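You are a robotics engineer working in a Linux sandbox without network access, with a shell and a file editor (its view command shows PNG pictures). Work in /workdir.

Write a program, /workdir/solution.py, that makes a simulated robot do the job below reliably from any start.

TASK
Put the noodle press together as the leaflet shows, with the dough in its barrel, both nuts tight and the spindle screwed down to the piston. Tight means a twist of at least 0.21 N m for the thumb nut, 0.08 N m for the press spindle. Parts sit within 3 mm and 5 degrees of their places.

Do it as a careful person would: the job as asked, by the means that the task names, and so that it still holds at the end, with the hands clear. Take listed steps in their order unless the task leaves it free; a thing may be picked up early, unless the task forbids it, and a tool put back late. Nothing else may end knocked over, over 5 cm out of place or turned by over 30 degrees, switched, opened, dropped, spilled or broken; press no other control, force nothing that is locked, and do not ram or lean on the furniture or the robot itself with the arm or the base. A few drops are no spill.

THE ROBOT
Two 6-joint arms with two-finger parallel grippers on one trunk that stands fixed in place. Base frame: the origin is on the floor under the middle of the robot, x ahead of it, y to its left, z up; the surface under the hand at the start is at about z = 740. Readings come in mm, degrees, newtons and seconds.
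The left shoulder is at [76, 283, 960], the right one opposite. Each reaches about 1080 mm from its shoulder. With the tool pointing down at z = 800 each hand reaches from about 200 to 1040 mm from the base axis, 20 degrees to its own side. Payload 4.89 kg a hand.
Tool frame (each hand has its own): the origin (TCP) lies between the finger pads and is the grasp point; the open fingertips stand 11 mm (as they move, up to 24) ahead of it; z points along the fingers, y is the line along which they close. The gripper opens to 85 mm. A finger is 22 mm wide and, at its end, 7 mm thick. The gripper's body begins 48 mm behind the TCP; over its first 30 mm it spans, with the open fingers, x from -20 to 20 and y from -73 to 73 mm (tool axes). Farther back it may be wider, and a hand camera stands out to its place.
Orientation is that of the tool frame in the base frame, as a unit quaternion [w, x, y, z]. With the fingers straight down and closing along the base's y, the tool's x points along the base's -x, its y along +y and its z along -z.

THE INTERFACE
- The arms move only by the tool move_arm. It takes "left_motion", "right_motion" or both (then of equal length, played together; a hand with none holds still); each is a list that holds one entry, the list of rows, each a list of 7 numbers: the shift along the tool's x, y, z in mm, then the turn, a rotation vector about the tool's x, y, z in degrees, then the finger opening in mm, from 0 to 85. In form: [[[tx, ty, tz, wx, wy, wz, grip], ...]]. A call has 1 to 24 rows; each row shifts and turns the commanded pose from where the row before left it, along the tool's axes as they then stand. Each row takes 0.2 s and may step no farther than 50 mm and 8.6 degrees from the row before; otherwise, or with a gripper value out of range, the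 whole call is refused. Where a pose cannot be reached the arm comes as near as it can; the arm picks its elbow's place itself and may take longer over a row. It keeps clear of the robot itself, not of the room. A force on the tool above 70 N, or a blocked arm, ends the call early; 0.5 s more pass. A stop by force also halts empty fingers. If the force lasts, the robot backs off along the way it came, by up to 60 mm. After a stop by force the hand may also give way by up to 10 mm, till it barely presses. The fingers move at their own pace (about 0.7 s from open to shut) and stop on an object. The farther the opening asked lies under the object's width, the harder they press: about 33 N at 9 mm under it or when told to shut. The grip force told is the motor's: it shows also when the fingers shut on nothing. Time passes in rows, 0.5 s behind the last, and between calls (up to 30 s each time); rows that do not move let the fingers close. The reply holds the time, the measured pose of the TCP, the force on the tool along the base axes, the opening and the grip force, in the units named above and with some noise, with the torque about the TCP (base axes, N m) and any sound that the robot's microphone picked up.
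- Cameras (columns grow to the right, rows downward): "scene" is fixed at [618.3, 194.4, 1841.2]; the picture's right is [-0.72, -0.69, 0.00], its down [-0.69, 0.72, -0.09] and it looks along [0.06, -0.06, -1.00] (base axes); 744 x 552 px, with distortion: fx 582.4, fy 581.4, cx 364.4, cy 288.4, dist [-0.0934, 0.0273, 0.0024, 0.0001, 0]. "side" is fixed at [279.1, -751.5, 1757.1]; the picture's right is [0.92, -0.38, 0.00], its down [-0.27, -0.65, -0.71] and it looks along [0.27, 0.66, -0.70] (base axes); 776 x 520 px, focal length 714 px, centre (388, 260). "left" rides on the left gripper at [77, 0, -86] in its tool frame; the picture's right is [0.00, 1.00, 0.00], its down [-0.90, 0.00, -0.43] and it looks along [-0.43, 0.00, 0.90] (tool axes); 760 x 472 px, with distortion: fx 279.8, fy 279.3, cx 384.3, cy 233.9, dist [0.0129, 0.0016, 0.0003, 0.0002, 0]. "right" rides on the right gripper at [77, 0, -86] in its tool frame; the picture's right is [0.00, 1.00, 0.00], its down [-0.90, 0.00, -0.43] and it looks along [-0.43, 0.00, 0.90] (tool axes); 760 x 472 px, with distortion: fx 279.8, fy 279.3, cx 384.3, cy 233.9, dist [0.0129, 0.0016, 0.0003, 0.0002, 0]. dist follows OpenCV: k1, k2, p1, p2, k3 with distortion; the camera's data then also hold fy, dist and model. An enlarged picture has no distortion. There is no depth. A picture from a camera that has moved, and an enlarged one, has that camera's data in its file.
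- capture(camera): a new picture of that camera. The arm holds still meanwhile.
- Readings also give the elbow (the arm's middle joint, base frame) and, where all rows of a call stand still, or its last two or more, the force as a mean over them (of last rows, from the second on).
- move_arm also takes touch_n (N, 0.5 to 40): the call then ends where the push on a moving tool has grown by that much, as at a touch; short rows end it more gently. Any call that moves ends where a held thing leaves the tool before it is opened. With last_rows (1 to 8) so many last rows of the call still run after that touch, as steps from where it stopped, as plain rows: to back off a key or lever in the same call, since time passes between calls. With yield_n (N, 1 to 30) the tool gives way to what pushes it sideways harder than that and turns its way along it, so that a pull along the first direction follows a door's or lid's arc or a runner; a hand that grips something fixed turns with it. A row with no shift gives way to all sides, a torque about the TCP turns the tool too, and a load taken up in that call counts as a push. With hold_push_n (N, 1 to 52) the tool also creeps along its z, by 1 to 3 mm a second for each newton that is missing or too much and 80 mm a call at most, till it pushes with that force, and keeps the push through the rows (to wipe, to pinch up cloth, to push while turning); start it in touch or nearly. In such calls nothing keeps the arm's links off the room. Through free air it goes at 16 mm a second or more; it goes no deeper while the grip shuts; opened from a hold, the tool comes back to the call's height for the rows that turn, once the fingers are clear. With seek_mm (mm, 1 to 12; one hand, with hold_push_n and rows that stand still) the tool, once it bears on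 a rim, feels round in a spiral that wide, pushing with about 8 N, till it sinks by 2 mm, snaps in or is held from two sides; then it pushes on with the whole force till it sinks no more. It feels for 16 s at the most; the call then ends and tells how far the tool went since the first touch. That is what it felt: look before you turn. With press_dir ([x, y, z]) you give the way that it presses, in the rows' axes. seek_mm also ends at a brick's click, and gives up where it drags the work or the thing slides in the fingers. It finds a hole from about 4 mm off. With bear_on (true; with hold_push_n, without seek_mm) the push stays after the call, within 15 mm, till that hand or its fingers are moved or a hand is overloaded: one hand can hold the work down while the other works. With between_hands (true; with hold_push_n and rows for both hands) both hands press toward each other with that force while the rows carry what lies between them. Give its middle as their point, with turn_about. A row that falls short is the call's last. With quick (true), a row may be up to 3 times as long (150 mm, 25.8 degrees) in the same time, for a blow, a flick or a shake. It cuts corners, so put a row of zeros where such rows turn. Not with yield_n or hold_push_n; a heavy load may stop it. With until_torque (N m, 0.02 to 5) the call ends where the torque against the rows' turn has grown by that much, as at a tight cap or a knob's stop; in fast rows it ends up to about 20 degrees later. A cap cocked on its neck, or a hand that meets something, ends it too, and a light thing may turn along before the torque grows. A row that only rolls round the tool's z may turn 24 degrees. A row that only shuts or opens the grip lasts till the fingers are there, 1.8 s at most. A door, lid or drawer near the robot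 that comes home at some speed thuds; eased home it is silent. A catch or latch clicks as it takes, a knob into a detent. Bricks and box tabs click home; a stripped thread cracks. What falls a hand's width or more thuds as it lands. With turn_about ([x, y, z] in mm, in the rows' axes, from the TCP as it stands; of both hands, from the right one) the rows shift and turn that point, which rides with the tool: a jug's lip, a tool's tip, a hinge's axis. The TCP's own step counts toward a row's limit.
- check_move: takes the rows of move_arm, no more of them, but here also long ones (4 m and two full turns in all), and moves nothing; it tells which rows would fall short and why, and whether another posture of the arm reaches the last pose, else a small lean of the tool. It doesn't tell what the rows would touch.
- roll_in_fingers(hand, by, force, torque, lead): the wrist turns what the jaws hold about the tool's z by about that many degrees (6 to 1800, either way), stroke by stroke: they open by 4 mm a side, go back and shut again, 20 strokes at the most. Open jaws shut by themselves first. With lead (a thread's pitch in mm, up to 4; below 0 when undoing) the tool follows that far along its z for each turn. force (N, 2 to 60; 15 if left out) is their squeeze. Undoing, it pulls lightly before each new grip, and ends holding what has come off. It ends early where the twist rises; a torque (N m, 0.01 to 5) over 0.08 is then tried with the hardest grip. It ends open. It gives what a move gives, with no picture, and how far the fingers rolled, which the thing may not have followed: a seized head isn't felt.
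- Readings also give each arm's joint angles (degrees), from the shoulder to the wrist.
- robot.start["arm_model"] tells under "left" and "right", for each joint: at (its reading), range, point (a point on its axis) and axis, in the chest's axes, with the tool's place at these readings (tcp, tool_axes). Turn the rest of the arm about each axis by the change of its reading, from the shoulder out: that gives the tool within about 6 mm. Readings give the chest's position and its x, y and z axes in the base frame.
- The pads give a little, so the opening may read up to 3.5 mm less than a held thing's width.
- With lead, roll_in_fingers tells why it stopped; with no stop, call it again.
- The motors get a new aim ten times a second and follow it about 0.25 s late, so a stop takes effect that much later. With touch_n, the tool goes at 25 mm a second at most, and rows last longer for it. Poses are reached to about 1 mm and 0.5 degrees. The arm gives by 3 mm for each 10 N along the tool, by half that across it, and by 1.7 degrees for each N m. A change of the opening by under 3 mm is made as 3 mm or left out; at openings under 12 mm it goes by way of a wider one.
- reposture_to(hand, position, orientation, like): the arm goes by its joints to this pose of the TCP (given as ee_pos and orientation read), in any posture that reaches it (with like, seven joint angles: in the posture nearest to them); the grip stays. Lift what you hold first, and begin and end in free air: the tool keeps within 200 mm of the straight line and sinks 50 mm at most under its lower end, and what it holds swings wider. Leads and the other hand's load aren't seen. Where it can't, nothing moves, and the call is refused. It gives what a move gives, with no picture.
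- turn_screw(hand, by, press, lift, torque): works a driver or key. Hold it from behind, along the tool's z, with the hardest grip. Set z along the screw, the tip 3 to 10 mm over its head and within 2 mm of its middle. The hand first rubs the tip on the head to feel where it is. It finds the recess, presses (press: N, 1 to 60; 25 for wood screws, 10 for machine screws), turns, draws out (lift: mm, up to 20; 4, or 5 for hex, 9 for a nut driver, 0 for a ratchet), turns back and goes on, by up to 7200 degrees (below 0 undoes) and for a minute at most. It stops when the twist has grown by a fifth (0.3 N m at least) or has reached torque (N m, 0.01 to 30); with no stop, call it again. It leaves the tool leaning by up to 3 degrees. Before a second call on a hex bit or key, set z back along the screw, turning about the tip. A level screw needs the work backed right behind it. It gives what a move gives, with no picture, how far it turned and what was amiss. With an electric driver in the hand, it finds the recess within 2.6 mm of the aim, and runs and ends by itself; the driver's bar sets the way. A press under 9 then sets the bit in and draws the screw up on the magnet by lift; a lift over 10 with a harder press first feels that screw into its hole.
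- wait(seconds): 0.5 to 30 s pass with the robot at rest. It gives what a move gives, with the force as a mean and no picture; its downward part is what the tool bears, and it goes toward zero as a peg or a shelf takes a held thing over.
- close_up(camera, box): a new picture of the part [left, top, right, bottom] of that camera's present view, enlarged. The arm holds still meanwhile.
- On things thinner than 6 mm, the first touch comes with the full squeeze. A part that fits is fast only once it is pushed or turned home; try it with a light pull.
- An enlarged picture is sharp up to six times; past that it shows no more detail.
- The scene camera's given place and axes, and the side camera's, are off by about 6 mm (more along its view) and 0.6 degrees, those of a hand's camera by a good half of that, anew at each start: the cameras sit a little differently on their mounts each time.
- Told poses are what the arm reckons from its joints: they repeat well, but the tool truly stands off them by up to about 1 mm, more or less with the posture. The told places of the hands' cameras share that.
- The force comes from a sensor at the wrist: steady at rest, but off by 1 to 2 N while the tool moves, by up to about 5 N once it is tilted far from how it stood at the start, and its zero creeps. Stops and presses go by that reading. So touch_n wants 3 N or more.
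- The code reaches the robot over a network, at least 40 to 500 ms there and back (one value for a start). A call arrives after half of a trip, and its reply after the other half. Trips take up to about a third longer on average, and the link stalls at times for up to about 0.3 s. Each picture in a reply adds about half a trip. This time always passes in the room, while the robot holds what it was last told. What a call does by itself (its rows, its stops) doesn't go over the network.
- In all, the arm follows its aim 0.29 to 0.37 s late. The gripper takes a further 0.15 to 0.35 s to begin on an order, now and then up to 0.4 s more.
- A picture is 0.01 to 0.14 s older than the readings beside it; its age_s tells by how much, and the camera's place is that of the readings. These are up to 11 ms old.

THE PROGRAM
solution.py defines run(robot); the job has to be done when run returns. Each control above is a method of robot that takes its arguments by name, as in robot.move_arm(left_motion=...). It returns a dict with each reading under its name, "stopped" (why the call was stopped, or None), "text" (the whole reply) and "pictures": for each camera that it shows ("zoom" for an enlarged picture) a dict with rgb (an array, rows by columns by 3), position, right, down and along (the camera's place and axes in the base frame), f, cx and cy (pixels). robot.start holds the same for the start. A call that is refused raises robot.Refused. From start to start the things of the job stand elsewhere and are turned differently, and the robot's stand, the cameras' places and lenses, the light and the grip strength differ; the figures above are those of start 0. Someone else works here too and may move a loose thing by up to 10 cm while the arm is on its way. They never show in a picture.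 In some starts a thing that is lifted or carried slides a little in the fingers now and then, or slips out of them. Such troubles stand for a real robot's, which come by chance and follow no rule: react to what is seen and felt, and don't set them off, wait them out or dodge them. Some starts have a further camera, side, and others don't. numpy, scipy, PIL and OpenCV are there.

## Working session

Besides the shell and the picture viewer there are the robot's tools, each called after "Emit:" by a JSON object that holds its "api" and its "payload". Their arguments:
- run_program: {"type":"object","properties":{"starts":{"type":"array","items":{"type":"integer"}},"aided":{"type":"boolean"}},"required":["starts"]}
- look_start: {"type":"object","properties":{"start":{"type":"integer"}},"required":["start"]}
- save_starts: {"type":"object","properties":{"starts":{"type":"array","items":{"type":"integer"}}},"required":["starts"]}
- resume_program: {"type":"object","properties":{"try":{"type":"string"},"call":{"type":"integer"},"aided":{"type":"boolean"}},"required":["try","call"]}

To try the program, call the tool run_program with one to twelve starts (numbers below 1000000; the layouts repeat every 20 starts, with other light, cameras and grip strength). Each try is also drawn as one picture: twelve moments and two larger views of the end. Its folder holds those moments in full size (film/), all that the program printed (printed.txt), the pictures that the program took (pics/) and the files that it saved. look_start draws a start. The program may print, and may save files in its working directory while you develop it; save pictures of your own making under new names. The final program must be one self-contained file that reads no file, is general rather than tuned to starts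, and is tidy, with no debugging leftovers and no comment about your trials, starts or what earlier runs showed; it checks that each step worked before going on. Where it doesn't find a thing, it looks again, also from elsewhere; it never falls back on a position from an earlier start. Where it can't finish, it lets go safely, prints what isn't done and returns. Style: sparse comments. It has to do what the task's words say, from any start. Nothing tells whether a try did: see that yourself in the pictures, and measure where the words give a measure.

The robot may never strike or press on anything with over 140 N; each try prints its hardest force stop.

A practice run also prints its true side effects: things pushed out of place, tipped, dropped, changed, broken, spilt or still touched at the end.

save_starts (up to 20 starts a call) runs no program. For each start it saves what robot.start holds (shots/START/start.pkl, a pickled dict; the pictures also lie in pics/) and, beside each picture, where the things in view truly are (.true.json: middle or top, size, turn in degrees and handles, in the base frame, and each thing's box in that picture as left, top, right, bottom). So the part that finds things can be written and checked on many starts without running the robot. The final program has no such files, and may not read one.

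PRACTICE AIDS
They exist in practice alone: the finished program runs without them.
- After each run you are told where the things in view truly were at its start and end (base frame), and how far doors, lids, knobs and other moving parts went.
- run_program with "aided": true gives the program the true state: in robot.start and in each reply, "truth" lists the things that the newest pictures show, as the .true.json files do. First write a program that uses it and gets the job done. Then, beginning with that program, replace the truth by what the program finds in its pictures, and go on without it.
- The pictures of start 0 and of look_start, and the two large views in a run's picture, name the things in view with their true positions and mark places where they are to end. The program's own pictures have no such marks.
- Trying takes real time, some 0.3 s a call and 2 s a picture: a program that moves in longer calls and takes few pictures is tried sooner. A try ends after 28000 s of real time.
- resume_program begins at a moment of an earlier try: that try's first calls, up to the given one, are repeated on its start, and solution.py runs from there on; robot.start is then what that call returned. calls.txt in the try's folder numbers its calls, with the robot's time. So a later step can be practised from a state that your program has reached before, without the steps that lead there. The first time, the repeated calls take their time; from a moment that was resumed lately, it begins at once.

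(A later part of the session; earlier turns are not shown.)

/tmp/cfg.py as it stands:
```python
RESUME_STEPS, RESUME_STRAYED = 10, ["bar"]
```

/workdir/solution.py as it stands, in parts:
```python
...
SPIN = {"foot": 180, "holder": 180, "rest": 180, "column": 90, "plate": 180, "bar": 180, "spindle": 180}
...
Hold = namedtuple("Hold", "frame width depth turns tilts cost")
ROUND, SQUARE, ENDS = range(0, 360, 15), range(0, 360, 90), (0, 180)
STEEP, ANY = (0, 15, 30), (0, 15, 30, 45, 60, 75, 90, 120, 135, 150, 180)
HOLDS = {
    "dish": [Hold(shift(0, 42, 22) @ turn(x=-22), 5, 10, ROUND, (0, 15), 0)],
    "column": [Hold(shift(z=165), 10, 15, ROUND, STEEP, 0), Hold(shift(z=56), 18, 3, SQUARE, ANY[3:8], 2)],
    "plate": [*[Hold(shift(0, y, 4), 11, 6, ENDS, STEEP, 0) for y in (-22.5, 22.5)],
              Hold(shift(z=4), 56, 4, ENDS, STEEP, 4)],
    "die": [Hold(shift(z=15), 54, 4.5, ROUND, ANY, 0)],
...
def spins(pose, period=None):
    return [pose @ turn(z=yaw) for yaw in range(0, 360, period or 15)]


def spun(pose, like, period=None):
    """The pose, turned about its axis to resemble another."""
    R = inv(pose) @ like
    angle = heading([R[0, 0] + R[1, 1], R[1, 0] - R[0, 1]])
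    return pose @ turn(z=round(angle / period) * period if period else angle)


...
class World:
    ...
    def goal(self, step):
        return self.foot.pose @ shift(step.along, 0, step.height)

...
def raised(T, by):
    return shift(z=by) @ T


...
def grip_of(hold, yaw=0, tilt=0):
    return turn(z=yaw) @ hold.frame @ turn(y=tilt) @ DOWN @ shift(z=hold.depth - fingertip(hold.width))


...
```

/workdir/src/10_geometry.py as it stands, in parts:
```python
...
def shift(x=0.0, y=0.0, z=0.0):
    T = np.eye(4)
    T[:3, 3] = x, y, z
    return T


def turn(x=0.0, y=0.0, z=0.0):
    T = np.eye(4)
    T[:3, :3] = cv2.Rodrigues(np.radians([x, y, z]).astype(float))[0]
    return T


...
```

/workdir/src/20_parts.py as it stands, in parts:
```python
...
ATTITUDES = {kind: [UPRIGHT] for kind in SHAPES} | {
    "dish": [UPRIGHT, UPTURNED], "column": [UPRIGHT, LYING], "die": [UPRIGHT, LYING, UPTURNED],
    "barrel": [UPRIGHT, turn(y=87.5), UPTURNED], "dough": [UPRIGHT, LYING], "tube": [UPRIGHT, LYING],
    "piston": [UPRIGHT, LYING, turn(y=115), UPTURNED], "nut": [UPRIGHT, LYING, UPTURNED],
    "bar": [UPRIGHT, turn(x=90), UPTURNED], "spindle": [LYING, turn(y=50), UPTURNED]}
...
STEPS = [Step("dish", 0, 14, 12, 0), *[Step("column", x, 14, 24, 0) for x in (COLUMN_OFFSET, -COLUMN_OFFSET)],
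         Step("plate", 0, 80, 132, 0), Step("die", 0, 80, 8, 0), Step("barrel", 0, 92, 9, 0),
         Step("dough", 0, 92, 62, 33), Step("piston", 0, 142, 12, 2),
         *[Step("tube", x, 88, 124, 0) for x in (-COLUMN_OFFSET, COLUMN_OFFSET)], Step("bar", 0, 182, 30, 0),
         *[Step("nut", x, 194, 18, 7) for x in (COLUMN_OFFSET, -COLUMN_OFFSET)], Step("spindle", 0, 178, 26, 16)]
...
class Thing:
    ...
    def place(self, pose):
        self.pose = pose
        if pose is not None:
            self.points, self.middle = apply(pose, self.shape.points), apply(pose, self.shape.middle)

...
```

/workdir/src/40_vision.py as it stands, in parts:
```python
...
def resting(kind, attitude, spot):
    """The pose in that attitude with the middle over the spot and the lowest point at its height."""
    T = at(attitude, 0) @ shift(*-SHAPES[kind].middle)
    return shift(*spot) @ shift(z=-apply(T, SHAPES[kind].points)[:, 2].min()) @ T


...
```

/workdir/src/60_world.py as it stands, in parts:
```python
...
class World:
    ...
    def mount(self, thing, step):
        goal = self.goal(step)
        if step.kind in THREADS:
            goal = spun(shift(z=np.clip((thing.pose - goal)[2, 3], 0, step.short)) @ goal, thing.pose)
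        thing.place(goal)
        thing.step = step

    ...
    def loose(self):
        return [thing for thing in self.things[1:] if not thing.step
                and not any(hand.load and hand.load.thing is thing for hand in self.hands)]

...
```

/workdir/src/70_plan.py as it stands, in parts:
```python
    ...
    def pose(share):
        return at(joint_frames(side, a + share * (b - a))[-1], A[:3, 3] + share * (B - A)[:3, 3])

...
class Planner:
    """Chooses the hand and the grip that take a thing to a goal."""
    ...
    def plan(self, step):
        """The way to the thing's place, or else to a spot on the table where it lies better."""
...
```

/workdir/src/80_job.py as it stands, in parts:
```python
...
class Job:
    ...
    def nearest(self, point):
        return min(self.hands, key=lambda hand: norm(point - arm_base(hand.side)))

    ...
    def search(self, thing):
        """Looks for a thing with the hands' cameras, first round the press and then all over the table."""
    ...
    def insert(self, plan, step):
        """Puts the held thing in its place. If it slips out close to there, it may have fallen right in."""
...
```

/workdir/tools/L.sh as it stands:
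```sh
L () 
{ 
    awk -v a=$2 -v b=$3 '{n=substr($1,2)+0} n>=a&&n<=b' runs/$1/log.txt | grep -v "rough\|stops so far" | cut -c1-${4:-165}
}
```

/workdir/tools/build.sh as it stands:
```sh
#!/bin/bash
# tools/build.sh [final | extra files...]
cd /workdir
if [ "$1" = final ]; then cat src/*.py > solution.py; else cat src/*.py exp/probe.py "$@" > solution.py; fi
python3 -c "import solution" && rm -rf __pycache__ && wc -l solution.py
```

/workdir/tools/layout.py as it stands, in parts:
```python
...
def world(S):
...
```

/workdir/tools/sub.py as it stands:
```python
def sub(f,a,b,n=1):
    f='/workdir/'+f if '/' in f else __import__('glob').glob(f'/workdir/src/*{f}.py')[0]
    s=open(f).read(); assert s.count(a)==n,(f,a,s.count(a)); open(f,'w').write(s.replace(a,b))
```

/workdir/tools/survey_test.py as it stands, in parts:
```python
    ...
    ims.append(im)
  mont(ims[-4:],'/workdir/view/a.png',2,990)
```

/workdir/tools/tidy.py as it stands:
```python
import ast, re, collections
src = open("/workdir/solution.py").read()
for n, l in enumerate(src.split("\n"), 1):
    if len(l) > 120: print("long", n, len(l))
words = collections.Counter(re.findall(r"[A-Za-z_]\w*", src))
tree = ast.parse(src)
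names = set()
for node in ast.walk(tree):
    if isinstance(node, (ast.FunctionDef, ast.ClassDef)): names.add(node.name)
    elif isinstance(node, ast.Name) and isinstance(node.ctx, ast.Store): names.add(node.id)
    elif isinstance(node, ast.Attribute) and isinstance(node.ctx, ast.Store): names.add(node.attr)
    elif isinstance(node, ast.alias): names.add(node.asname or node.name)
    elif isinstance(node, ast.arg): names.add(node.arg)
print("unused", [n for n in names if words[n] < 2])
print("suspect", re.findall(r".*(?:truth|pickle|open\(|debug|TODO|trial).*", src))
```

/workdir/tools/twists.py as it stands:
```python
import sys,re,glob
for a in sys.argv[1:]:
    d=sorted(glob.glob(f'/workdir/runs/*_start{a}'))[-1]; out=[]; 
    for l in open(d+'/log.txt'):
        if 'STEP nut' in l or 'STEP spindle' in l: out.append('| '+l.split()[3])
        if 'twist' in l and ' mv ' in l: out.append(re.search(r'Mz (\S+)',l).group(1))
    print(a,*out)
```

```bash
cd /workdir; cat > tools/sheet.py <<'E'
import sys,glob,cv2,numpy as np
# sheet.py cols width RUN:n,n,n RUN:n,n
cols,w=int(sys.argv[1]),int(sys.argv[2]); ims=[]
for a in sys.argv[3:]:
    run,ns=a.split(':')
    for n in ns.split(','):
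        f,=glob.glob(f'/workdir/runs/{run}/pics/{int(n):03d}_*.png'); im=cv2.resize(cv2.imread(f),(w,w*472//760),interpolation=cv2.INTER_AREA)
        cv2.putText(im,run[-3:]+':'+n,(3,14),0,0.5,(0,255,255),1); ims.append(im)
while len(ims)%cols: ims.append(0*ims[0])
cv2.imwrite('/workdir/view/a.png',np.vstack([np.hstack(ims[k:k+cols]) for k in range(0,len(ims),cols)]))
E
python3 tools/sheet.py 4 400 038_start400:171,174,178,188,207,208,211,215 038_start403:168,171,175,185,204,205,207,212; sed -n '175,190p' runs/038_start400/calls.txt | tr '\n' ';'; echo; sed -n '172,228p' runs/038_start403/calls.txt | tr '\n' ';'
```

```text
175 334.8 s move_arm;176 338.7 s move_arm;177 338.8 s capture;178 339.2 s close_up;179 344.2 s move_arm;180 344.3 s close_up;181 349.1 s move_arm;182 355.0 s move_arm;183 356.5 s move_arm;184 356.6 s close_up;185 357.7 s move_arm;186 360.8 s move_arm;187 361.7 s move_arm;188 363.9 s move_arm;189 366.7 s move_arm;190 371.7 s move_arm;
172 314.9 s move_arm;173 319.4 s move_arm;174 319.4 s capture;175 319.7 s close_up;176 322.8 s move_arm;177 322.9 s close_up;178 328.5 s move_arm;179 336.1 s move_arm;180 341.1 s move_arm;181 341.1 s close_up;182 342.2 s move_arm;183 345.1 s move_arm;184 347.2 s move_arm;185 349.7 s move_arm;186 354.9 s move_arm;187 357.8 s move_arm;188 359.3 s move_arm;189 360.9 s move_arm;190 364.5 s move_arm;191 365.7 s move_arm;192 370.0 s move_arm;193 370.1 s capture;194 370.4 s close_up;195 372.4 s move_arm;196 372.5 s close_up;197 378.2 s move_arm;198 379.9 s move_arm;199 379.9 s close_up;200 381.0 s move_arm;201 383.8 s move_arm;202 384.7 s move_arm;203 386.7 s move_arm;204 389.4 s move_arm;205 394.6 s move_arm;206 394.7 s close_up;207 394.8 s close_up;208 396.8 s move_arm;209 397.8 s move_arm;210 399.1 s move_arm;211 400.3 s move_arm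;212 402.0 s move_arm;213 402.1 s close_up;214 402.2 s close_up;215 408.7 s move_arm;216 410.2 s move_arm;217 413.5 s move_arm;218 413.6 s capture;219 413.8 s close_up;220 415.8 s move_arm;221 415.9 s close_up;222 419.8 s move_arm;223 421.7 s move_arm;224 421.8 s close_up;225 422.8 s move_arm;226 425.6 s move_arm;227 427.7 s move_arm;228 430.1 s move_arm;
```

View /workdir/view/a.png

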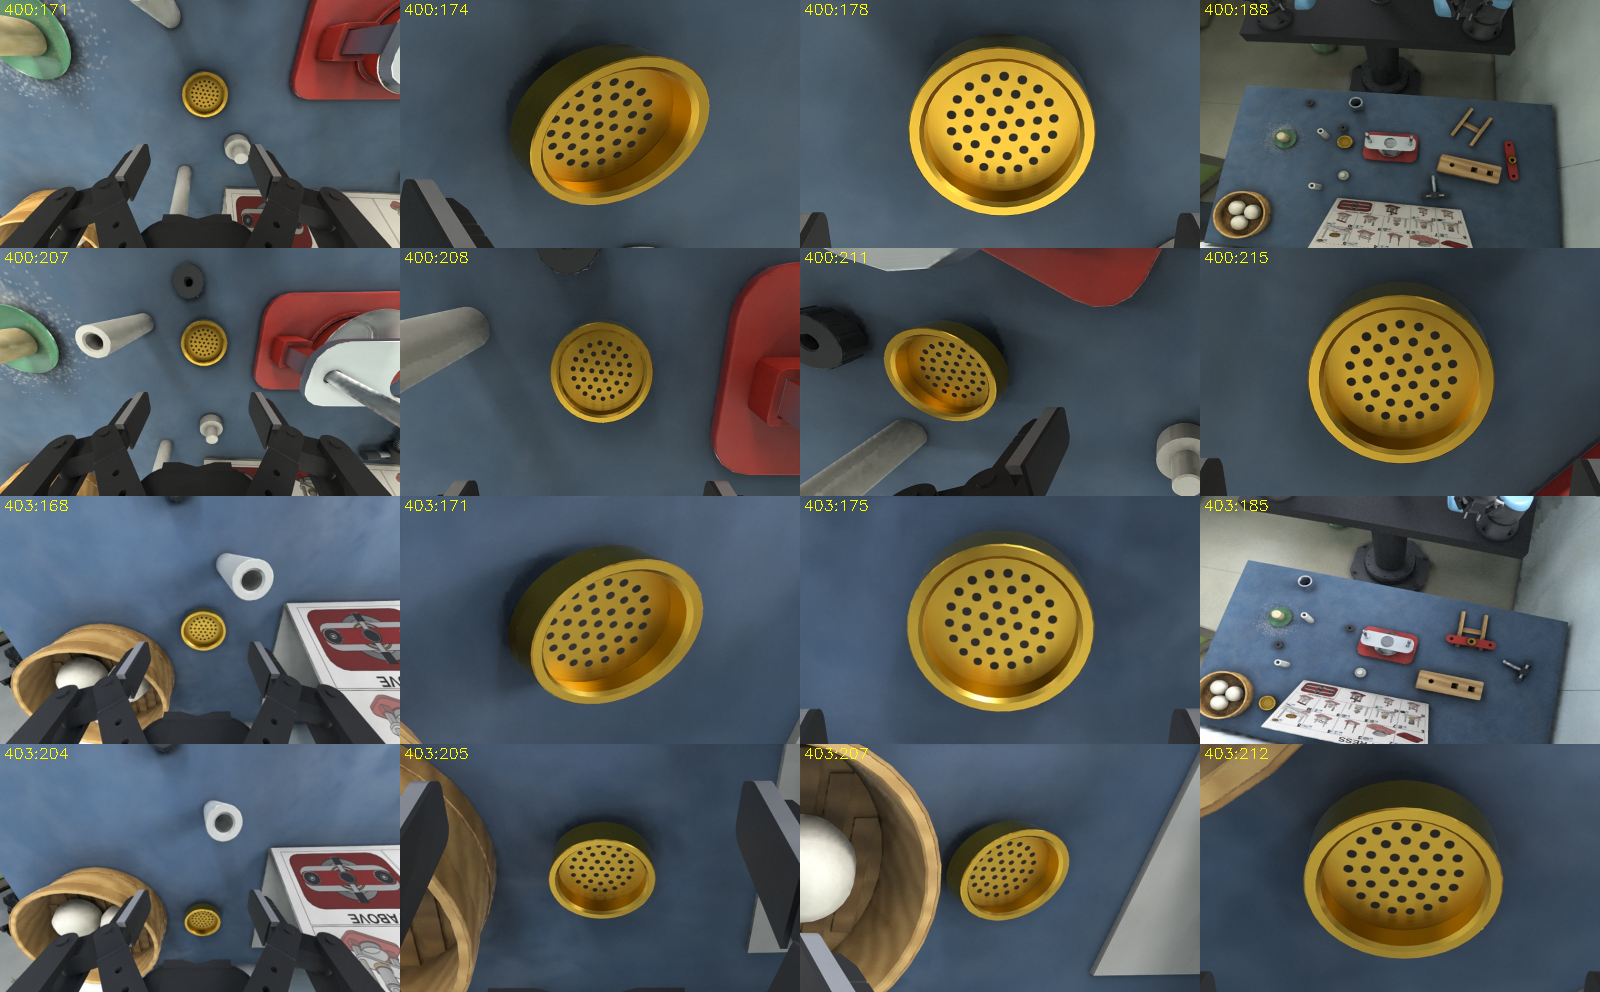

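```bash
cd /workdir
cat > /tmp/dstat.py <<'E'
import glob,re,numpy as np
for d in sorted(glob.glob('/workdir/runs/0[2-3]*/log.txt')):
    L=open(d).read().split('\n')
    cal=[l for l in L if ' CAL ' in l]
    fits=[l for l in L if 'at_seat>refit dough' in l and ' fit ' in l]
    if not cal or not fits: continue
    v=lambda s:np.array([float(x) for x in s.split()])
    foot=v(re.search(r'CAL \[([^\]]*)\]',cal[-1]).group(1))
    l=fits[-2] if len(fits)>1 else fits[-1]
    at=v(re.search(r' at \[([^\]]*)\]',l).group(1)); m=re.search(r'err \[([^\]]*)\]',l)
    true=at-v(m.group(1)) if m else at
    ref=np.round(foot/10)*10 if m else foot
    picks=[re.sub(r'.*PICK dough ','',l)[:34] for l in L if 'PICK dough' in l]
    sq=[re.sub(r'.*squeeze ','',l) for l in L if 'NOTE squeeze' in l][-1:]
    print(d.split('/')[-2],(true-ref)[:2].round(1),'%.1f'%np.hypot(*(true-ref)[:2]),len(picks),picks[-1:],sq)
E
python3 /tmp/dstat.py | cut -c1-130
```

```text
032_start119 [ 0.8 -1.5] 1.7 1 ['right cost 3.6 tilt 0/0 width 33 o'] ['2.5 ask 31 w 30.0']
032_start202 [0.  1.5] 1.5 1 ['right cost 4.4 tilt 0/0 width 33 o'] ['1.0 ask 31 w 31.5']
032_start203 [-1.1  1.5] 1.9 1 ['right cost 4.5 tilt 0/0 width 33 o'] ['0.77 ask 31 w 31.6']
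032_start206 [-0.8  0.5] 0.9 1 ['right cost 4.7 tilt 0/0 width 33 o'] ['1.6 ask 31 w 31.5']
032_start207 [-0.2  1.4] 1.4 1 ['right cost 4.6 tilt 0/0 width 33 o'] ['0.73 ask 31 w 31.5']
032_start209 [-0.1 -0.4] 0.4 1 ['right cost 4.8 tilt 0/0 width 33 o'] ['2.72 ask 31 w 29.9']
033_start201 [-0.8  0.5] 0.9 2 ['right cost 15.0 tilt 60/30 width 3'] ['1.7 ask 30 w 31.1']
033_start211 [-0.7  1.4] 1.6 1 ['right cost 4.4 tilt 0/0 width 33 o'] ['2.35 ask 31 w 30.4']
033_start212 [ 0.4 -0.7] 0.8 2 ['right cost 4.8 tilt 0/0 width 33 o'] ['1.58 ask 30 w 30.5']
033_start213 [-1.   1.4] 1.7 1 ['right cost 3.9 tilt 0/0 width 33 o'] ['1.18 ask 31 w 31.5']
033_start215 [3.1 0.1] 3.1 2 ['right cost 10.8 tilt 15/75 width 3'] ['1.32 ask 29 w 29.1']
033_start216 [-0.1 -0.4] 0.4 1 ['right cost 4.5 tilt 0/0 width 33 o'] ['1.27 ask 31 w 31.7']
034_start13 [-0.1  1.3] 1.3 1 ['right cost 3.9 tilt 0/0 width 33 o'] ['0.65 ask 31 w 31.1']
034_start201 [ 0.2 -0.4] 0.4 1 ['right cost 4.5 tilt 0/0 width 33 o'] ['0.95 ask 31 w 31.6']
034_start210 [-1.9  0.7] 2.0 1 ['right cost 4.8 tilt 0/0 width 33 o'] ['1.08 ask 31 w 31.5']
034_start43 [-0.2 -0.5] 0.5 1 ['right cost 4.5 tilt 0/0 width 33 o'] ['0.65 ask 31 w 31.5']
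036_start313 [-0.8  1.4] 1.6 1 ['right cost 4.0 tilt 0/0 width 33 o'] ['1.1 ask 31 w 31.6']
036_start315 [0.9 0.9] 1.3 1 ['right cost 3.9 tilt 0/0 width 33 o'] ['1.58 ask 29 w 29.1']
036_start316 [ 0.2 -0.4] 0.4 1 ['right cost 4.5 tilt 0/0 width 33 o'] ['0.95 ask 31 w 31.6']
037_start308 [-0.4  0.9] 1.0 1 ['right cost 6.0 tilt 15/15 width 33'] ['2.1 ask 31 w 29.9']
037_start312 [-0.2  1.5] 1.5 1 ['right cost 4.5 tilt 0/0 width 33 o'] ['1.1 ask 31 w 31.7']
037_start314 [ 0.9 -1.3] 1.6 2 ['right cost 4.7 tilt 0/0 width 33 o'] ['1.8 ask 29 w 30.0']
037_start317 [0.1 0.4] 0.4 1 ['right cost 4.1 tilt 0/0 width 33 o'] ['1.3 ask 31 w 31.6']
037_start318 [ 1.1 -0.4] 1.2 1 ['right cost 3.7 tilt 0/0 width 33 o'] ['1.03 ask 31 w 31.4']
037_start319 [-2.  -3.4] 3.9 1 ['right cost 3.6 tilt 2/0 width 33 o'] ['2.8 ask 31 w 29.9']
037_start320 [2.1 0.4] 2.1 2 ['right cost 12.1 tilt 15/75 width 3'] ['1.2 ask 29 w 29.1']
037_start322 [0.9 0.9] 1.3 3 ['right cost 6.0 tilt 15/15 width 33'] ['2.65 ask 30 w 29.3']
037_start323 [-0.9  0.5] 1.0 1 ['right cost 4.5 tilt 0/0 width 33 o'] ['1.28 ask 31 w 31.2']
037_start325 [0.5 0.6] 0.8 2 ['right cost 4.3 tilt 0/0 width 33 o'] ['1.6 ask 29 w 30.0']
```

```bash
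cd /workdir; . tools/L.sh; n=$(grep "PICK dough" runs/037_start319/log.txt | tail -1 | sed 's/^\[\([0-9]*\).*/\1/'); L 037_start319 $((n+2)) $((n+30)) 190 | head -50
```

```text
[335 t648]    mv r pick>travel>_c2 6  [471.4, -280.7, 861.2] F [-0.3, 0.5, -0.3] Mz -0.01 w 51.3 0.0 
[336 t648]   fit 480 carry_out>pick dough 0.94/0.94 d [ 0.3  0.1 -0. ] at [ 470.2 -278.1  744.3] lean 1.5 err [-0.4  1.4  0.3] 0.1s
[337 t649]    mv r seize>line>_c2 1  [471.5, -280.5, 856.9] F [-0.5, 0.1, -0.4] Mz 0.0 w 51.3 0.1 
[338 t653]    mv r feel>line>_c2 12 {'touch_n': 4} [469.9, -279.3, 801.5] F [-0.5, 0.2, -0.2] Mz 0.01 w 51.3 0.1 
[339 t654]    mv r clasp>grip>_c2 1  [470.1, -279.4, 801.2] F [-0.7, 0.1, -0.1] Mz 0.01 w 40.5 0.1 
[340 t656]    mv r clasp>grip>_c2 1  [470.1, -279.3, 801.6] F [-0.7, 0.3, 0.6] Mz 0.01 w 29.9 2.8 
[344 t660] NOTE squeeze 2.8 ask 31 w 29.9
[345 t660]   fit 481 seize>holds dough 0.73/0.73 d [ 1.4 -0.3 -2.8] at [ 471.4 -278.2  741.9] lean 1.9 err [ 1.   1.2 -2.2] 0.1s
[346 t663]    mv r feel>line>_c2 9 {'touch_n': 12} [470.3, -279.0, 846.5] F [-0.9, 0.2, -1.4] Mz -0.04 w 29.9 2.3 
[347 t663]   fit 482 check_load>holds dough 0.72/0.72 d [ 2.2 -0.1 -3.8] at [ 472.1 -277.9  785.8] lean 1.4 err [ 1.6  0.7 -3.2] 0.1s
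[348 t670]    mv r guide>travel>_c2 24  [609.6, 111.2, 975.7] F [-0.6, 0.7, -0.7] Mz 0.01 w 29.9 2.6 
[349 t670]   fit 483 check_load>holds dough 0.71/0.71 d [-0.1 -1.9 -3. ] at [610.2 109.7 915.8] lean 0.6 err [-0.5  0.5 -2.2] 0.1s
[351 t670]   fit 484 line_up>watch foot 0.77/0.77 d [-0.2  0.3  0.8] at [609.8 111.2 740.9] lean 0.0 err [-0.2  1.2  0.9] 0.2s
[351 t670]   fit 485 line_up>watch foot 0.70/0.70 d [-0.8  0.8  0.4] at [609.2 111.6 740.5] lean 0.0 err [-0.8  1.6  0.5] 0.3s
[351 t670]   fit 487 line_up>refit dough 0.65/0.62 d [-0.4  0.3  0.3] at [610.  111.  917.9] lean 0.4 err [-0.9  1.9 -0.1] 0.1s
[351 t670]   fit 489 line_up>refit dough 0.55/0.48 d [ 0.7 -0.1 -0.2] at [612.7 104.8 917.6] lean 12.1 err [ 1.   1.  -0.9] 0.1s
[352 t673]    mv r line_up>line>_c2 1  [609.9, 110.9, 977.0] F [-0.7, 0.2, -0.8] Mz 0.0 w 29.9 2.0 
[353 t673]   fit 490 check_load>holds dough 0.71/0.71 d [ 0.  -1.1 -2.2] at [610.7 109.4 916.9] lean 0.3 err [-0.3  0.3 -2.1] 0.1s
[354 t674]    mv r aim>line>_c2 2  [609.1, 111.4, 956.7] F [-0.6, 0.8, -0.6] Mz -0.01 w 29.9 2.5 
[355 t674]   fit 491 check_load>holds dough 0.70/0.70 d [ 0.3 -1.3 -2.4] at [610.2 109.2 896.5] lean 0.4 err [ 0.1  0.4 -2.5] 0.1s
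[356 t677]    mv r feel>line>_c2 7 {'touch_n': 5} [609.2, 111.2, 922.0] F [-0.4, 0.7, -0.7] Mz 0.01 w 29.9 2.7 
[357 t678]    mv r release>grip>_c2 1  [609.2, 111.2, 922.2] F [-0.6, 0.7, -0.1] Mz 0.0 w 33.7 0.1 
[358 t680]    mv r release>grip>_c2 1  [609.1, 111.2, 922.2] F [-0.3, 0.5, -0.2] Mz 0.01 w 51.7 0.1 
[359 t682]    mv r let_go>line>_c2 5  [608.8, 110.9, 982.1] F [-0.8, 0.3, -0.7] Mz 0.0 w 51.7 0.1 
[361 t682]   fit 492 confirm>watch foot 0.78/0.78 d [-0.1  0.2  0.6] at [609.9 111.1 740.6] lean 0.0 err [-0.1  1.1  0.6] 0.2s
[361 t682]   fit 493 confirm>watch foot 0.70/0.70 d [-0.7  0.8  0.6] at [609.2 111.7 740.7] lean 0.0 err [-0.8  1.7  0.7] 0.3s
[361 t682]   fit 495 at_seat>refit dough 0.76/0.78 d [-0.  -0.4 -0.1] at [608.6 107.8 832. ] lean 0.9 err [ 0.6  1.2 -0. ] 0.1s
[361 t682]   fit 497 at_seat>refit dough 0.43/0.23 d [-0.4 -0.3 -0.6] at [608.1 122.2 846.5] lean 11.3 err [ 0.9 10.3 14. ] 0.1s
[362 t689]    mv r rest>travel>_c2 23  [424.6, -201.1, 1099.1] F [-0.4, -0.2, -1.6] Mz -0.06 w 51.7 0.2 
[362 t689] STEP piston 0 try 0
[363 t691]    mv r inspect>grip>_c2 1  [424.6, -200.9, 1099.0] F [-0.4, 0.0, -1.8] Mz -0.06 w 85.1 0.1 
```

```bash
cd /workdir; cat tools/layout.py | head -40; cat tools/dev.py | head -30; cat tools/sub.py; cat /tmp/leaf.py 2>/dev/null | head -30; grep "measure\|settled" runs/037_start317/log.txt | grep " fit " | awk '{n=substr($1,2)+0} n>540&&n<580' | cut -c1-170 | head -12
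```

```text
# world(S) = offline World of layout S (20..39) from the cached survey, hands at their posts
import sys,os; sys.path.insert(0,'/workdir/tools')
from plan_test import *
from survey_test import FakeLink
def world(S):
    f=f'/workdir/old/layout{S}.pkl'
    if not os.path.exists(f):
        W=World(FakeLink(load_survey(S)),[]); W.overhead()
        pickle.dump((W.corners,W.spots,W.clutter,W.walls,pickle.load(open(f'/tmp/world{S}.pkl','rb'))),open(f,'wb'))
    hands=[]; w=World(None,hands); w.corners,w.spots,w.clutter,w.walls,poses=pickle.load(open(f,'rb'))
    for t,p in zip(w.things,poses): t.place(p)
    w.recentre(aligned('foot',shift(*FOOTS[S%20],740)@turn(z=-90),w.foot.pose)@inv(w.foot.pose))
    for side in INWARD:
        o=types.SimpleNamespace(side=side,pose=post(w,side),opening=85,span=85,mount=MOUNT,load=None)
        o.view=lambda tool,o=o: View(tool@o.mount,np.array([[280,0,380],[0,280,236],[0,0,1.]]),(760,472),(tool,o.span)); hands.append(o)
    return w
import sys,glob,pickle,numpy as np,cv2,types
sys.path.insert(0,'/workdir/tools')
np.set_printoptions(precision=2,suppress=True,linewidth=170)
from mont import mont
from scipy.spatial import cKDTree
from truth import truth,FOOTS
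for _f in sorted(glob.glob('/workdir/src/*.py')):
    exec(compile(open(_f).read(),_f,'exec'))
def load_survey(s):
    D=pickle.load(open(sorted(glob.glob(f'/workdir/runs/*_start{s}/survey.pkl'))[-1],'rb'))
    for q in D['pics']+list(D['start']['pictures'].values()): q['rgb']=cv2.imdecode(q['rgb'],1)
    return D
def bgr(a,g=1.0): return np.ascontiguousarray(np.clip(np.asarray(a)*g,0,255).astype(np.uint8)[...,::-1])
NAMES={'bridge bar':'bar','dough roll':'dough','plate rest':'rest','press foot':'foot','barrel':'barrel','press spindle':'spindle','piston':'piston','steel dish':'dish','thumb nut':'nut','saucer':'saucer','spacer tube':'tube','column holder':'holder','column':'column','brass die':'die','cradle plate':'plate'}
def true_things(rows,s=None):
    out={}
    for t in rows:
        if t['name'] not in NAMES: continue
        k=NAMES[t['name']]; R=turn(z=t['yaw'])
        if k=='spindle' and t['tilt']>5: R=R@turn(y=-t['tilt'])
        out[k,tuple(t['centre'])]=types.SimpleNamespace(kind=k,shape=SHAPES[k],pose=shift(*t['centre'])@R@shift(*-SHAPES[k].middle),tilt=t['tilt'])
    out=list(out.values())
    if s is not None and not any(t.kind=='foot' for t in out): out.append(types.SimpleNamespace(kind='foot',shape=SHAPES['foot'],pose=shift(*FOOTS[s%20],740)@turn(z=-90),tilt=0))
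    return out
def overlay(p,things,k=2,g=1.3,crop=None,others=()):
    im=cv2.resize(bgr(p.rgb,g),None,fx=k,fy=k,interpolation=cv2.INTER_CUBIC)
    for sh,T in things:
        E=p.template([types.SimpleNamespace(shape=sh,pose=T)],2,others)[0]
        for u in p.project(E[:,:3]): cv2.circle(im,tuple(np.round((u+.5)*k-.5).astype(int)),1,(0,255,0),-1)
    if crop:
def sub(f,a,b,n=1):
    f='/workdir/'+f if '/' in f else __import__('glob').glob(f'/workdir/src/*{f}.py')[0]
    s=open(f).read(); assert s.count(a)==n,(f,a,s.count(a)); open(f,'w').write(s.replace(a,b))
import sys,time; sys.path.insert(0,'/workdir/tools')
from layout import *
for S in map(int,sys.argv[1:]):
  for kind,att in (('barrel',1),('dough',1),('tube',1),('die',1),('nut',1),('piston',2),('column',1)):
    w=world(S); k=[s.kind for s in STEPS].index(kind)
    for s in STEPS[:k]:
        w.mount(next(t for t in w.loose() if t.kind==s.kind),s)
    t=next(t for t in w.loose() if t.kind==kind); f=w.foot.pose[:3,3]; n=np.array([np.sin(.96),0,-np.cos(.96)])
    for dy in (0,-90,90,-150):
        t.place(resting(kind,turn(z=90)@ATTITUDES[kind][att],f+[200,dy,0])); t.place(shift(-((t.points-f-[224,0,0])@n).max()/n[0])@t.pose)
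        if separation(t,w.standing(t))>0: break
    out=[]; t0=time.time()
    try:
        for _ in range(4):
            p=Planner(w,t,w.hands).plan(STEPS[k]); m=t.middle
            t.place(p.goal); out.append(f"{'drag' if p.grip is None else 'final' if p.final else 'over' if p.sequel else 'relay'} w{p.width} c{p.cost:.0f} "+('' if p.final else str((t.middle-m)[:2].round())))
            if p.final or p.sequel: break
    except Setback as e: out.append(str(e))
    print(S,kind,out,round(time.time()-t0),flush=True)
[547 t1120]   fit 659 settled>refit nut 0.53/0.41 d [ 0.3 -0.   0.4] at [ 552.8 -265.5  765.4] lean 180.0 err [ 3.8  0.5 -0.1] 0.1s
[547 t1120]   fit 661 settled>refit nut 0.80/0.76 d [-0.1 -0.   0.1] at [ 552.9 -265.4  765.2] lean 155.3 err [ 0.5 -0.2  0.5] 0.1s
[547 t1120]   fit 668 settled>refit nut 0.54/0.41 d [ 0.2 -0.1  0.2] at [ 552.6 -265.6  765.1] lean 180.0 err [ 3.6  0.4 -0.4] 0.1s
[547 t1120]   fit 670 settled>refit nut 0.80/0.75 d [-0.1  0.   0.1] at [ 552.9 -265.3  765.2] lean 155.2 err [ 0.4 -0.2  0.5] 0.1s
[547 t1120]   fit 672 settled>refit nut 0.39/0.31 d [-0.   0.2  0.3] at [ 553.  -265.2  748.2] lean 0.0 err [ 4.   0.8 -0.3] 0.1s
[547 t1120]   fit 674 settled>refit nut 0.61/0.56 d [-0.2 -0.1  0.2] at [ 544.7 -267.2  745.6] lean 22.3 err [-1.2 -0.5 -3.5] 0.1s
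[547 t1120]   fit 676 settled>refit nut 0.38/0.30 d [ 0.  -0.1 -0.1] at [ 561.3 -265.8  755.8] lean 90.0 err [ 3.8 -0.  -1.2] 0.1s
[547 t1120]   fit 678 settled>refit nut 0.43/0.39 d [0.1 0.2 0.3] at [ 558.8 -265.4  753.4] lean 81.1 err [ 1.5  0.  -2.3] 0.1s
[547 t1120]   fit 685 settled>refit nut 0.54/0.42 d [ 0.2 -0.1  0.2] at [ 552.6 -265.6  765. ] lean 180.0 err [ 3.6  0.4 -0.5] 0.1s
[547 t1120]   fit 687 settled>refit nut 0.81/0.77 d [-0. -0.  0.] at [ 552.9 -265.4  765.2] lean 155.3 err [ 0.4 -0.2  0.5] 0.2s
[547 t1120]   fit 689 settled>refit nut 0.38/0.35 d [ 0.3 -1.  -0.1] at [ 556.9 -263.1  754.8] lean 90.0 err [ 0.7 -1.7 -2.2] 0.1s
[547 t1120]   fit 691 settled>refit nut 0.80/0.76 d [-0.   0.   0.1] at [ 552.9 -265.4  765.2] lean 155.2 err [ 0.4 -0.2  0.5] 0.2s
```

```bash
cd /workdir; python3 tools/replay.py 037_start317 2 600 687.0 687.1 2>&1 | tail -3; sed -n 1,40p tools/replay.py | cut -c1-220
```

```text
# python3 tools/replay.py RUN [cols w] FIT... -> overlays of logged fits (green result, magenta start) in view/a.png
import sys; sys.path.insert(0,'/workdir/tools')
from dev import *
def loadall(f):
    out=[]
    with open(f,'rb') as h:
        try:
            while 1: out.append(pickle.load(h))
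        except (EOFError,pickle.UnpicklingError): return out
class Run:
    def __init__(s,name):
        s.dir=sorted(glob.glob(f'/workdir/runs/*_start{name}'))[-1] if str(name).isdigit() else '/workdir/runs/'+name
        P=loadall(s.dir+'/pictures.pkl'); s.jpg={p[0]:p[1] for p in P}; s.truth={p[0]:p[2] for p in P}; s.fits={f['n']:f for f in loadall(s.dir+'/fits.pkl')}
    def picture(s,d):
        p=Picture(np.ascontiguousarray(cv2.imdecode(s.jpg[d['id']],1)[...,::-1]),d['pose'],d['lens'],d['gripper']); p.table_tone=d['tone']; return p
    def args(s,n):
        f=s.fits[n]; return [Thing(*t) for t in f['things']],[s.picture(d) for d in f['pictures']],f['leeway'],[Thing(*t) for t in f['others']],f['axes'],f['finest']
    def state(s,k):
        d=loadall(s.dir+'/states.pkl')[k]; hands=[]
        w=World(None,hands)
        for t,(kind,pose,step) in zip(w.things,d['things']): t.place(pose); t.step=step and Step(*step)
        w.corners,w.spots,w.clutter,w.walls=d['corners'],d['spots'].astype(float),d['clutter'].astype(float),d['walls']
        for h in d['hands']:
            o=types.SimpleNamespace(**h); o.load=h['load'] and Load(w.things[h['load'][0]],*h['load'][1:]); o.span=o.load.width if o.load else o.opening
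            o.view=lambda tool,o=o: View(tool@o.mount,np.array([[280,0,380],[0,280,236],[0,0,1.]]),(760,472),(tool,o.span)); hands.append(o)
        return w,d['tag']
def draw(p,things,others,pose,g=1.25,start=True):
    im=cv2.resize(bgr(p.rgb,g),None,fx=2,fy=2,interpolation=cv2.INTER_CUBIC); M=pose@inv(things[0].pose)
    for T,c in [(np.eye(4),(255,0,255))]*start+[(M,(0,255,0))]:
        E=p.template([Thing(t.kind,T@t.pose) for t in things],2,others)[0]
        for u in p.project(E[:,:3]): cv2.circle(im,tuple(np.round(u*2+.5).astype(int)),1 if p.scale(things[0].middle)<2.5 else 2,c,-1)
    if p.scale(things[0].middle)*things[0].shape.radius*5<p.size[1]:
        c=p.project(apply(M,things[0].middle))*2; h=int(p.scale(things[0].middle)*(things[0].shape.radius*2+60)*2)
        im=cv2.getRectSubPix(im,(int(h*1.61),h),tuple(map(float,np.clip(c,0,p.size*2-1))))
    return im
if __name__=='__main__':
    R=Run(sys.argv[1]); ims=[]
    for n in sys.argv[4:]:
        n,*k=map(int,n.split('.')); th,ps,_,ot,_,_=R.args(n)
        for p in [ps[i] for i in k] or ps:
```

View /workdir/view/a.png

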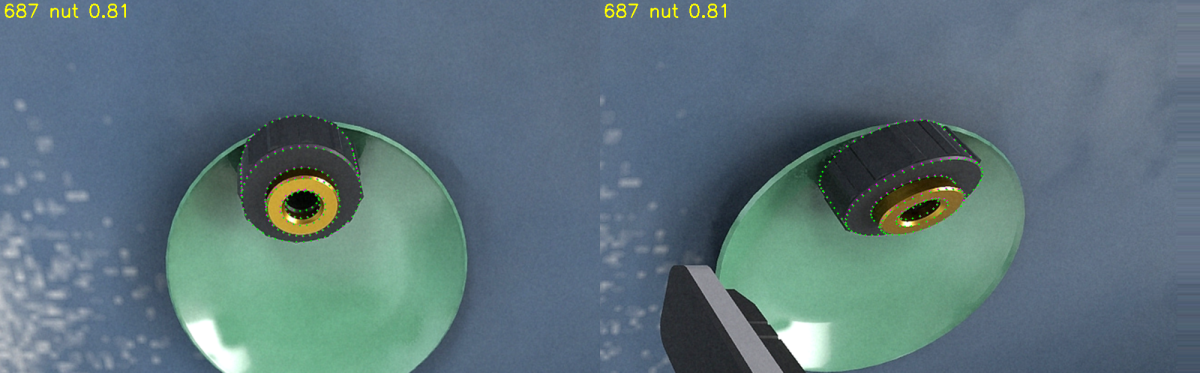

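```bash
cd /workdir; cat > /tmp/saucer.py <<'E'
import sys,time; sys.path.insert(0,'/workdir/tools')
from layout import *
rng=np.random.default_rng(1)
for S in map(int,sys.argv[1:]):
  for kind,att in (('nut',0),('nut',1),('nut',2),('piston',1),('piston',2),('piston',3),('dough',1)):
   for off,slope in ((0,0),(12,8),(24,25)):
    w=world(S); k=[s.kind for s in STEPS].index(kind)
    for s in STEPS[:k]:
        w.mount(next(t for t in w.loose() if t.kind==s.kind),s)
    t=next(t for t in w.loose() if t.kind==kind); t.strayed=True; sau=next(x for x in w.things if x.kind=='saucer')
    F=at(np.eye(4),sau.pose[:3,3])@turn(z=rng.uniform(0,360))@shift(off,0,{0:4,12:4.5,24:8}[off])@turn(y=-slope)
    t.place(F@resting(kind,turn(z=rng.uniform(0,360))@ATTITUDES[kind][att],np.zeros(3)))
    out=[]; t0=time.time()
    try:
        p=Planner(w,t,w.hands).plan(STEPS[k])
        out.append(f"{'drag' if p.grip is None else 'final' if p.final else 'over' if p.sequel else 'relay'} w{p.width} c{p.cost:.0f}")
    except Setback as e: out.append(str(e))
    print(S,kind,att,off,out,round(time.time()-t0),flush=True)
E
OMP_NUM_THREADS=1 timeout 500 python3 /tmp/saucer.py 37 > /tmp/before.txt 2>&1; cat /tmp/before.txt | tail -30
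```

```text
37 nut 0 0 ['final w30 c7'] 2
37 nut 0 12 ['final w30 c8'] 1
37 nut 0 24 ['final w30 c8'] 2
37 nut 1 0 ['final w30 c11'] 1
37 nut 1 12 ['final w30 c11'] 1
37 nut 1 24 ['final w30 c13'] 1
37 nut 2 0 ['the fingers cannot get at it'] 5
37 nut 2 12 ['drag wNone c-16'] 5
37 nut 2 24 ['drag wNone c-16'] 5
37 piston 1 0 ['final w37 c13'] 2
37 piston 1 12 ['final w37 c13'] 1
37 piston 1 24 ['final w18 c7'] 1
37 piston 2 0 ['final w37 c14'] 1
37 piston 2 12 ['over w37 c13'] 5
37 piston 2 24 ['final w37 c14'] 2
37 piston 3 0 ['over w37 c14'] 7
37 piston 3 12 ['over w37 c14'] 7
37 piston 3 24 ['over w37 c14'] 8
37 dough 1 0 ['relay w33 c11'] 12
37 dough 1 12 ['relay w33 c11'] 13
37 dough 1 24 ['final w33 c9'] 2
```

```bash
cd /workdir; grep -q "thread.hold" src/80_job.py || python3 - <<'E'
import sys; sys.path.insert(0,'tools')
from sub import sub
sub('parts','''    "nut": [Hold(shift(z=10.5), 30, 7.5, ROUND, ANY, 0)],''','''    "nut": [Hold(shift(z=10.5), 30, 7.5, ROUND, ANY, 0), Hold(shift(z=8), 30, 3, ROUND, ANY[7:], 8)],''')
sub('parts','''# Pitch, the wrist's roll at the end of a stroke, the lift that frees the fingers, and the twist asked for in N m.
Thread = namedtuple("Thread", "pitch end lift twist")
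THREADS = {"nut": Thread(1.25, -160, 0, 0.21), "spindle": Thread(4.0, -90, 32, 0.08)}''','''# Pitch, the wrist's roll at the end of a stroke, the lift that frees the fingers, the twist asked for in N m,
# and the hold by which the part is turned.
Thread = namedtuple("Thread", "pitch end lift twist hold")
THREADS = {"nut": Thread(1.25, -160, 0, 0.21, HOLDS["nut"][0]),
           "spindle": Thread(4.0, -90, 32, 0.08, HOLDS["spindle"][-1])}''')
sub('job','''        thread, grip = THREADS[thing.kind], grip_of(HOLDS[thing.kind][-1])
        tools = [pose @ grip for pose in spins(spun(seat, thing.pose), SPIN.get(thing.kind))]''','''        thread = THREADS[thing.kind]
        tools = [pose @ grip_of(thread.hold) for pose in spins(spun(seat, thing.pose), SPIN.get(thing.kind))]''')
sub('job','''        thread, hold, hand = THREADS[thing.kind], HOLDS[thing.kind][-1], self.nearest(thing.middle)
        seat = raised(self.world.goal(thing.step), 2)''','''        thread, hand = THREADS[thing.kind], self.nearest(thing.middle)
        hold, seat = thread.hold, raised(self.world.goal(thing.step), 2)''')
E
grep -n "HOLDS\[" src/*.py | cut -c1-150
sed -i "s/for kind,att in (.*/for kind,att in (('nut',2),):/" /tmp/saucer.py; OMP_NUM_THREADS=1 timeout 500 python3 /tmp/saucer.py 37 20 24 29 33 2>&1 | tail -30
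```

```text
src/20_parts.py:96:THREADS = {"nut": Thread(1.25, -160, 0, 0.21, HOLDS["nut"][0]),
src/20_parts.py:97:           "spindle": Thread(4.0, -90, 32, 0.08, HOLDS["spindle"][-1])}
src/70_plan.py:109:                            for hold in HOLDS[thing.kind] for tilt in {s * t for t in hold.tilts for s in (1, -1)}),
src/70_plan.py:189:        world, thing, top = self.world, self.thing, HOLDS[self.thing.kind][0]
37 nut 2 0 ['over w30 c17'] 8
37 nut 2 12 ['over w30 c18'] 8
37 nut 2 24 ['over w30 c18'] 7
20 nut 2 0 ['over w30 c18'] 8
20 nut 2 12 ['over w30 c18'] 6
20 nut 2 24 ['over w30 c18'] 6
24 nut 2 0 ['over w30 c17'] 7
24 nut 2 12 ['over w30 c18'] 7
24 nut 2 24 ['over w30 c19'] 8
29 nut 2 0 ['over w30 c18'] 5
29 nut 2 12 ['over w30 c18'] 6
29 nut 2 24 ['over w30 c19'] 5
33 nut 2 0 ['over w30 c18'] 8
33 nut 2 12 ['over w30 c18'] 8
33 nut 2 24 ['over w30 c18'] 6
```

```bash
cd /workdir; cat exp/resume.py; echo 'RESUME_STEPS, RESUME_STRAYED = 11, ["nut"]' > /tmp/cfg.py; tools/build.sh /tmp/cfg.py exp/resume.py; sed -n '538,543p' runs/037_start317/calls.txt
```

```text
# ---- practice only: begin with a press that is partly built (read from the true state)
_fp = World.follow_press
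def _fp2(self, picture):
    first = self.foot.pose is None
    r = _fp(self, picture)
    if first:
        for s in STEPS[:RESUME_STEPS]:
            t = [t for t in self.things if t.kind == s.kind and not t.step][0]; t.step = s; t.place(self.goal(s))
        for t in self.things: t.strayed = t.kind in RESUME_STRAYED and not t.step
    return r
World.follow_press = _fp2
2061 solution.py
538 1107.7 s move_arm
539 1107.9 s close_up
540 1108.2 s close_up
541 1111.1 s move_arm
542 1113.1 s move_arm
543 1117.2 s move_arm
```

Emit:
{"api": "resume_program", "payload": {"try": "037_start317", "call": 541, "aided": true}}

```text
start 317: the program ran to its end; ended at 1907 s after 384 calls; force stops 0; side effects: none; picture: runs/039_start317/film.png
truly, at the start (base frame, mm): steel dish middle [457.0, -175.0, 755.0], turned 175.0 degrees; column middle [703.0, 355.0, 847.0], turned -86.0 degrees; spacer tube middle [672.0, -295.0, 787.0], turned -129.0 degrees; column middle [707.0, 300.0, 847.0], turned -86.0 degrees; spacer tube middle [637.0, -381.0, 787.0], turned -74.0 degrees; cradle plate middle [454.0, 200.0, 760.0], turned -67.0 degrees; bridge bar middle [484.0, 306.0, 762.0], turned 110.0 degrees; brass die middle [754.0, -340.0, 750.0], turned 3.0 degrees; barrel middle [464.0, -51.0, 771.0], turned 25.0 degrees; dough roll middle [579.0, -254.0, 769.0], turned -107.0 degrees; piston middle [618.0, -145.0, 758.0], turned -153.0 degrees; thumb nut middle [499.0, -388.0, 748.0], turned -145.0 degrees; thumb nut middle [695.0, -171.0, 748.0], turned 118.0 degrees; press spindle middle [664.0, 200.0, 754.0], turned 6.0 degrees; plate rest middle [494.0, 218.0, 748.0], turned -67.0 degrees; saucer middle [579.0, -254.0, 746.0], turned -107.0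 degrees
truly, at the end (base frame, mm): steel dish middle [610.0, 9.0, 769.0], turned -144.0 degrees; column middle [610.0, -56.0, 853.0], turned -92.0 degrees; spacer tube middle [610.0, -56.0, 875.0], turned 174.0 degrees; column middle [610.0, 76.0, 853.0], turned -91.0 degrees; spacer tube middle [610.0, 76.0, 875.0], turned 14.0 degrees; cradle plate middle [610.0, 11.0, 824.0], turned -90.0 degrees; bridge bar middle [609.0, 11.0, 933.0], turned -90.0 degrees; brass die middle [610.0, 10.0, 830.0], turned 172.0 degrees; barrel middle [610.0, 11.0, 863.0], turned 4.0 degrees; dough roll middle [610.0, 10.0, 857.0], turned -84.0 degrees; piston middle [609.0, 11.0, 900.0], turned -175.0 degrees; thumb nut middle [610.0, -56.0, 942.0], turned -88.0 degrees; thumb nut middle [610.0, 76.0, 942.0], turned -77.0 degrees; press spindle middle [609.0, 11.0, 964.0], turned 7.0 degrees; plate rest middle [494.0, 218.0, 748.0], turned -67.0 degrees
The noodle press is put together.
```

```bash
cd /workdir; grep "STEP\|SETBACK\|PICK" runs/039_start317/log.txt | cut -c1-140 | head -20; python3 tools/twists.py 317; tools/build.sh final; python3 tools/tidy.py; cp solution.py old/final_v3.py; sed -n 1,40p solution.py
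```

```text
[42 t1205] STEP nut 66.0 try 0
[49 t1224]  PICK nut right cost 18.2 tilt 24/60 width 30 open 48/39 HANDOVER final None
[81 t1306]  PICK nut right cost 5.0 tilt 0/0 width 30 open 48/48 final True
[174 t1502] STEP nut -66.0 try 0
[180 t1510]  PICK nut right cost 4.5 tilt 0/0 width 30 open 48/48 final True
[271 t1690] STEP spindle 0 try 0
[277 t1698]  PICK spindle left cost 12.3 tilt 20/90 width 14 open 32/32 final True
317 | nut -0.02 0.06 0.08 0.06 0.11 0.13 0.24 0.2 0.24 0.29 | nut -0.02 0.09 0.07 0.12 0.16 0.14 0.13 0.13 0.23 0.31 | spindle -0.01 0.1 0.13 0.13 0.12 0.22
1968 solution.py
unused []
suspect []
"""Assembles the noodle press: finds each part by its outline, plans a grasp, fits it and checks it."""
import itertools
from collections import Counter, namedtuple
from contextlib import suppress
from functools import cache, cached_property

import cv2
import numpy as np
from scipy.optimize import least_squares
from scipy.spatial import cKDTree
from scipy.spatial.distance import cdist
from scipy.spatial.transform import Rotation

norm = np.linalg.norm
UP = np.array([0.0, 0.0, 1.0])
DICE = np.random.default_rng(0)
PAINTS = ["table", "red", "brass", "wood", "green", "dough", "light", "black", "steel"]


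# ---------------------------------------------------------------- poses (4 x 4, mm and degrees)

def shift(x=0.0, y=0.0, z=0.0):
    T = np.eye(4)
    T[:3, 3] = x, y, z
    return T


def turn(x=0.0, y=0.0, z=0.0):
    T = np.eye(4)
    T[:3, :3] = cv2.Rodrigues(np.radians([x, y, z]).astype(float))[0]
    return T


def inv(T):
    out = np.eye(4)
    out[:3, :3] = T[:3, :3].T
    out[:3, 3] = -T[:3, :3].T @ T[:3, 3]
    return out
```

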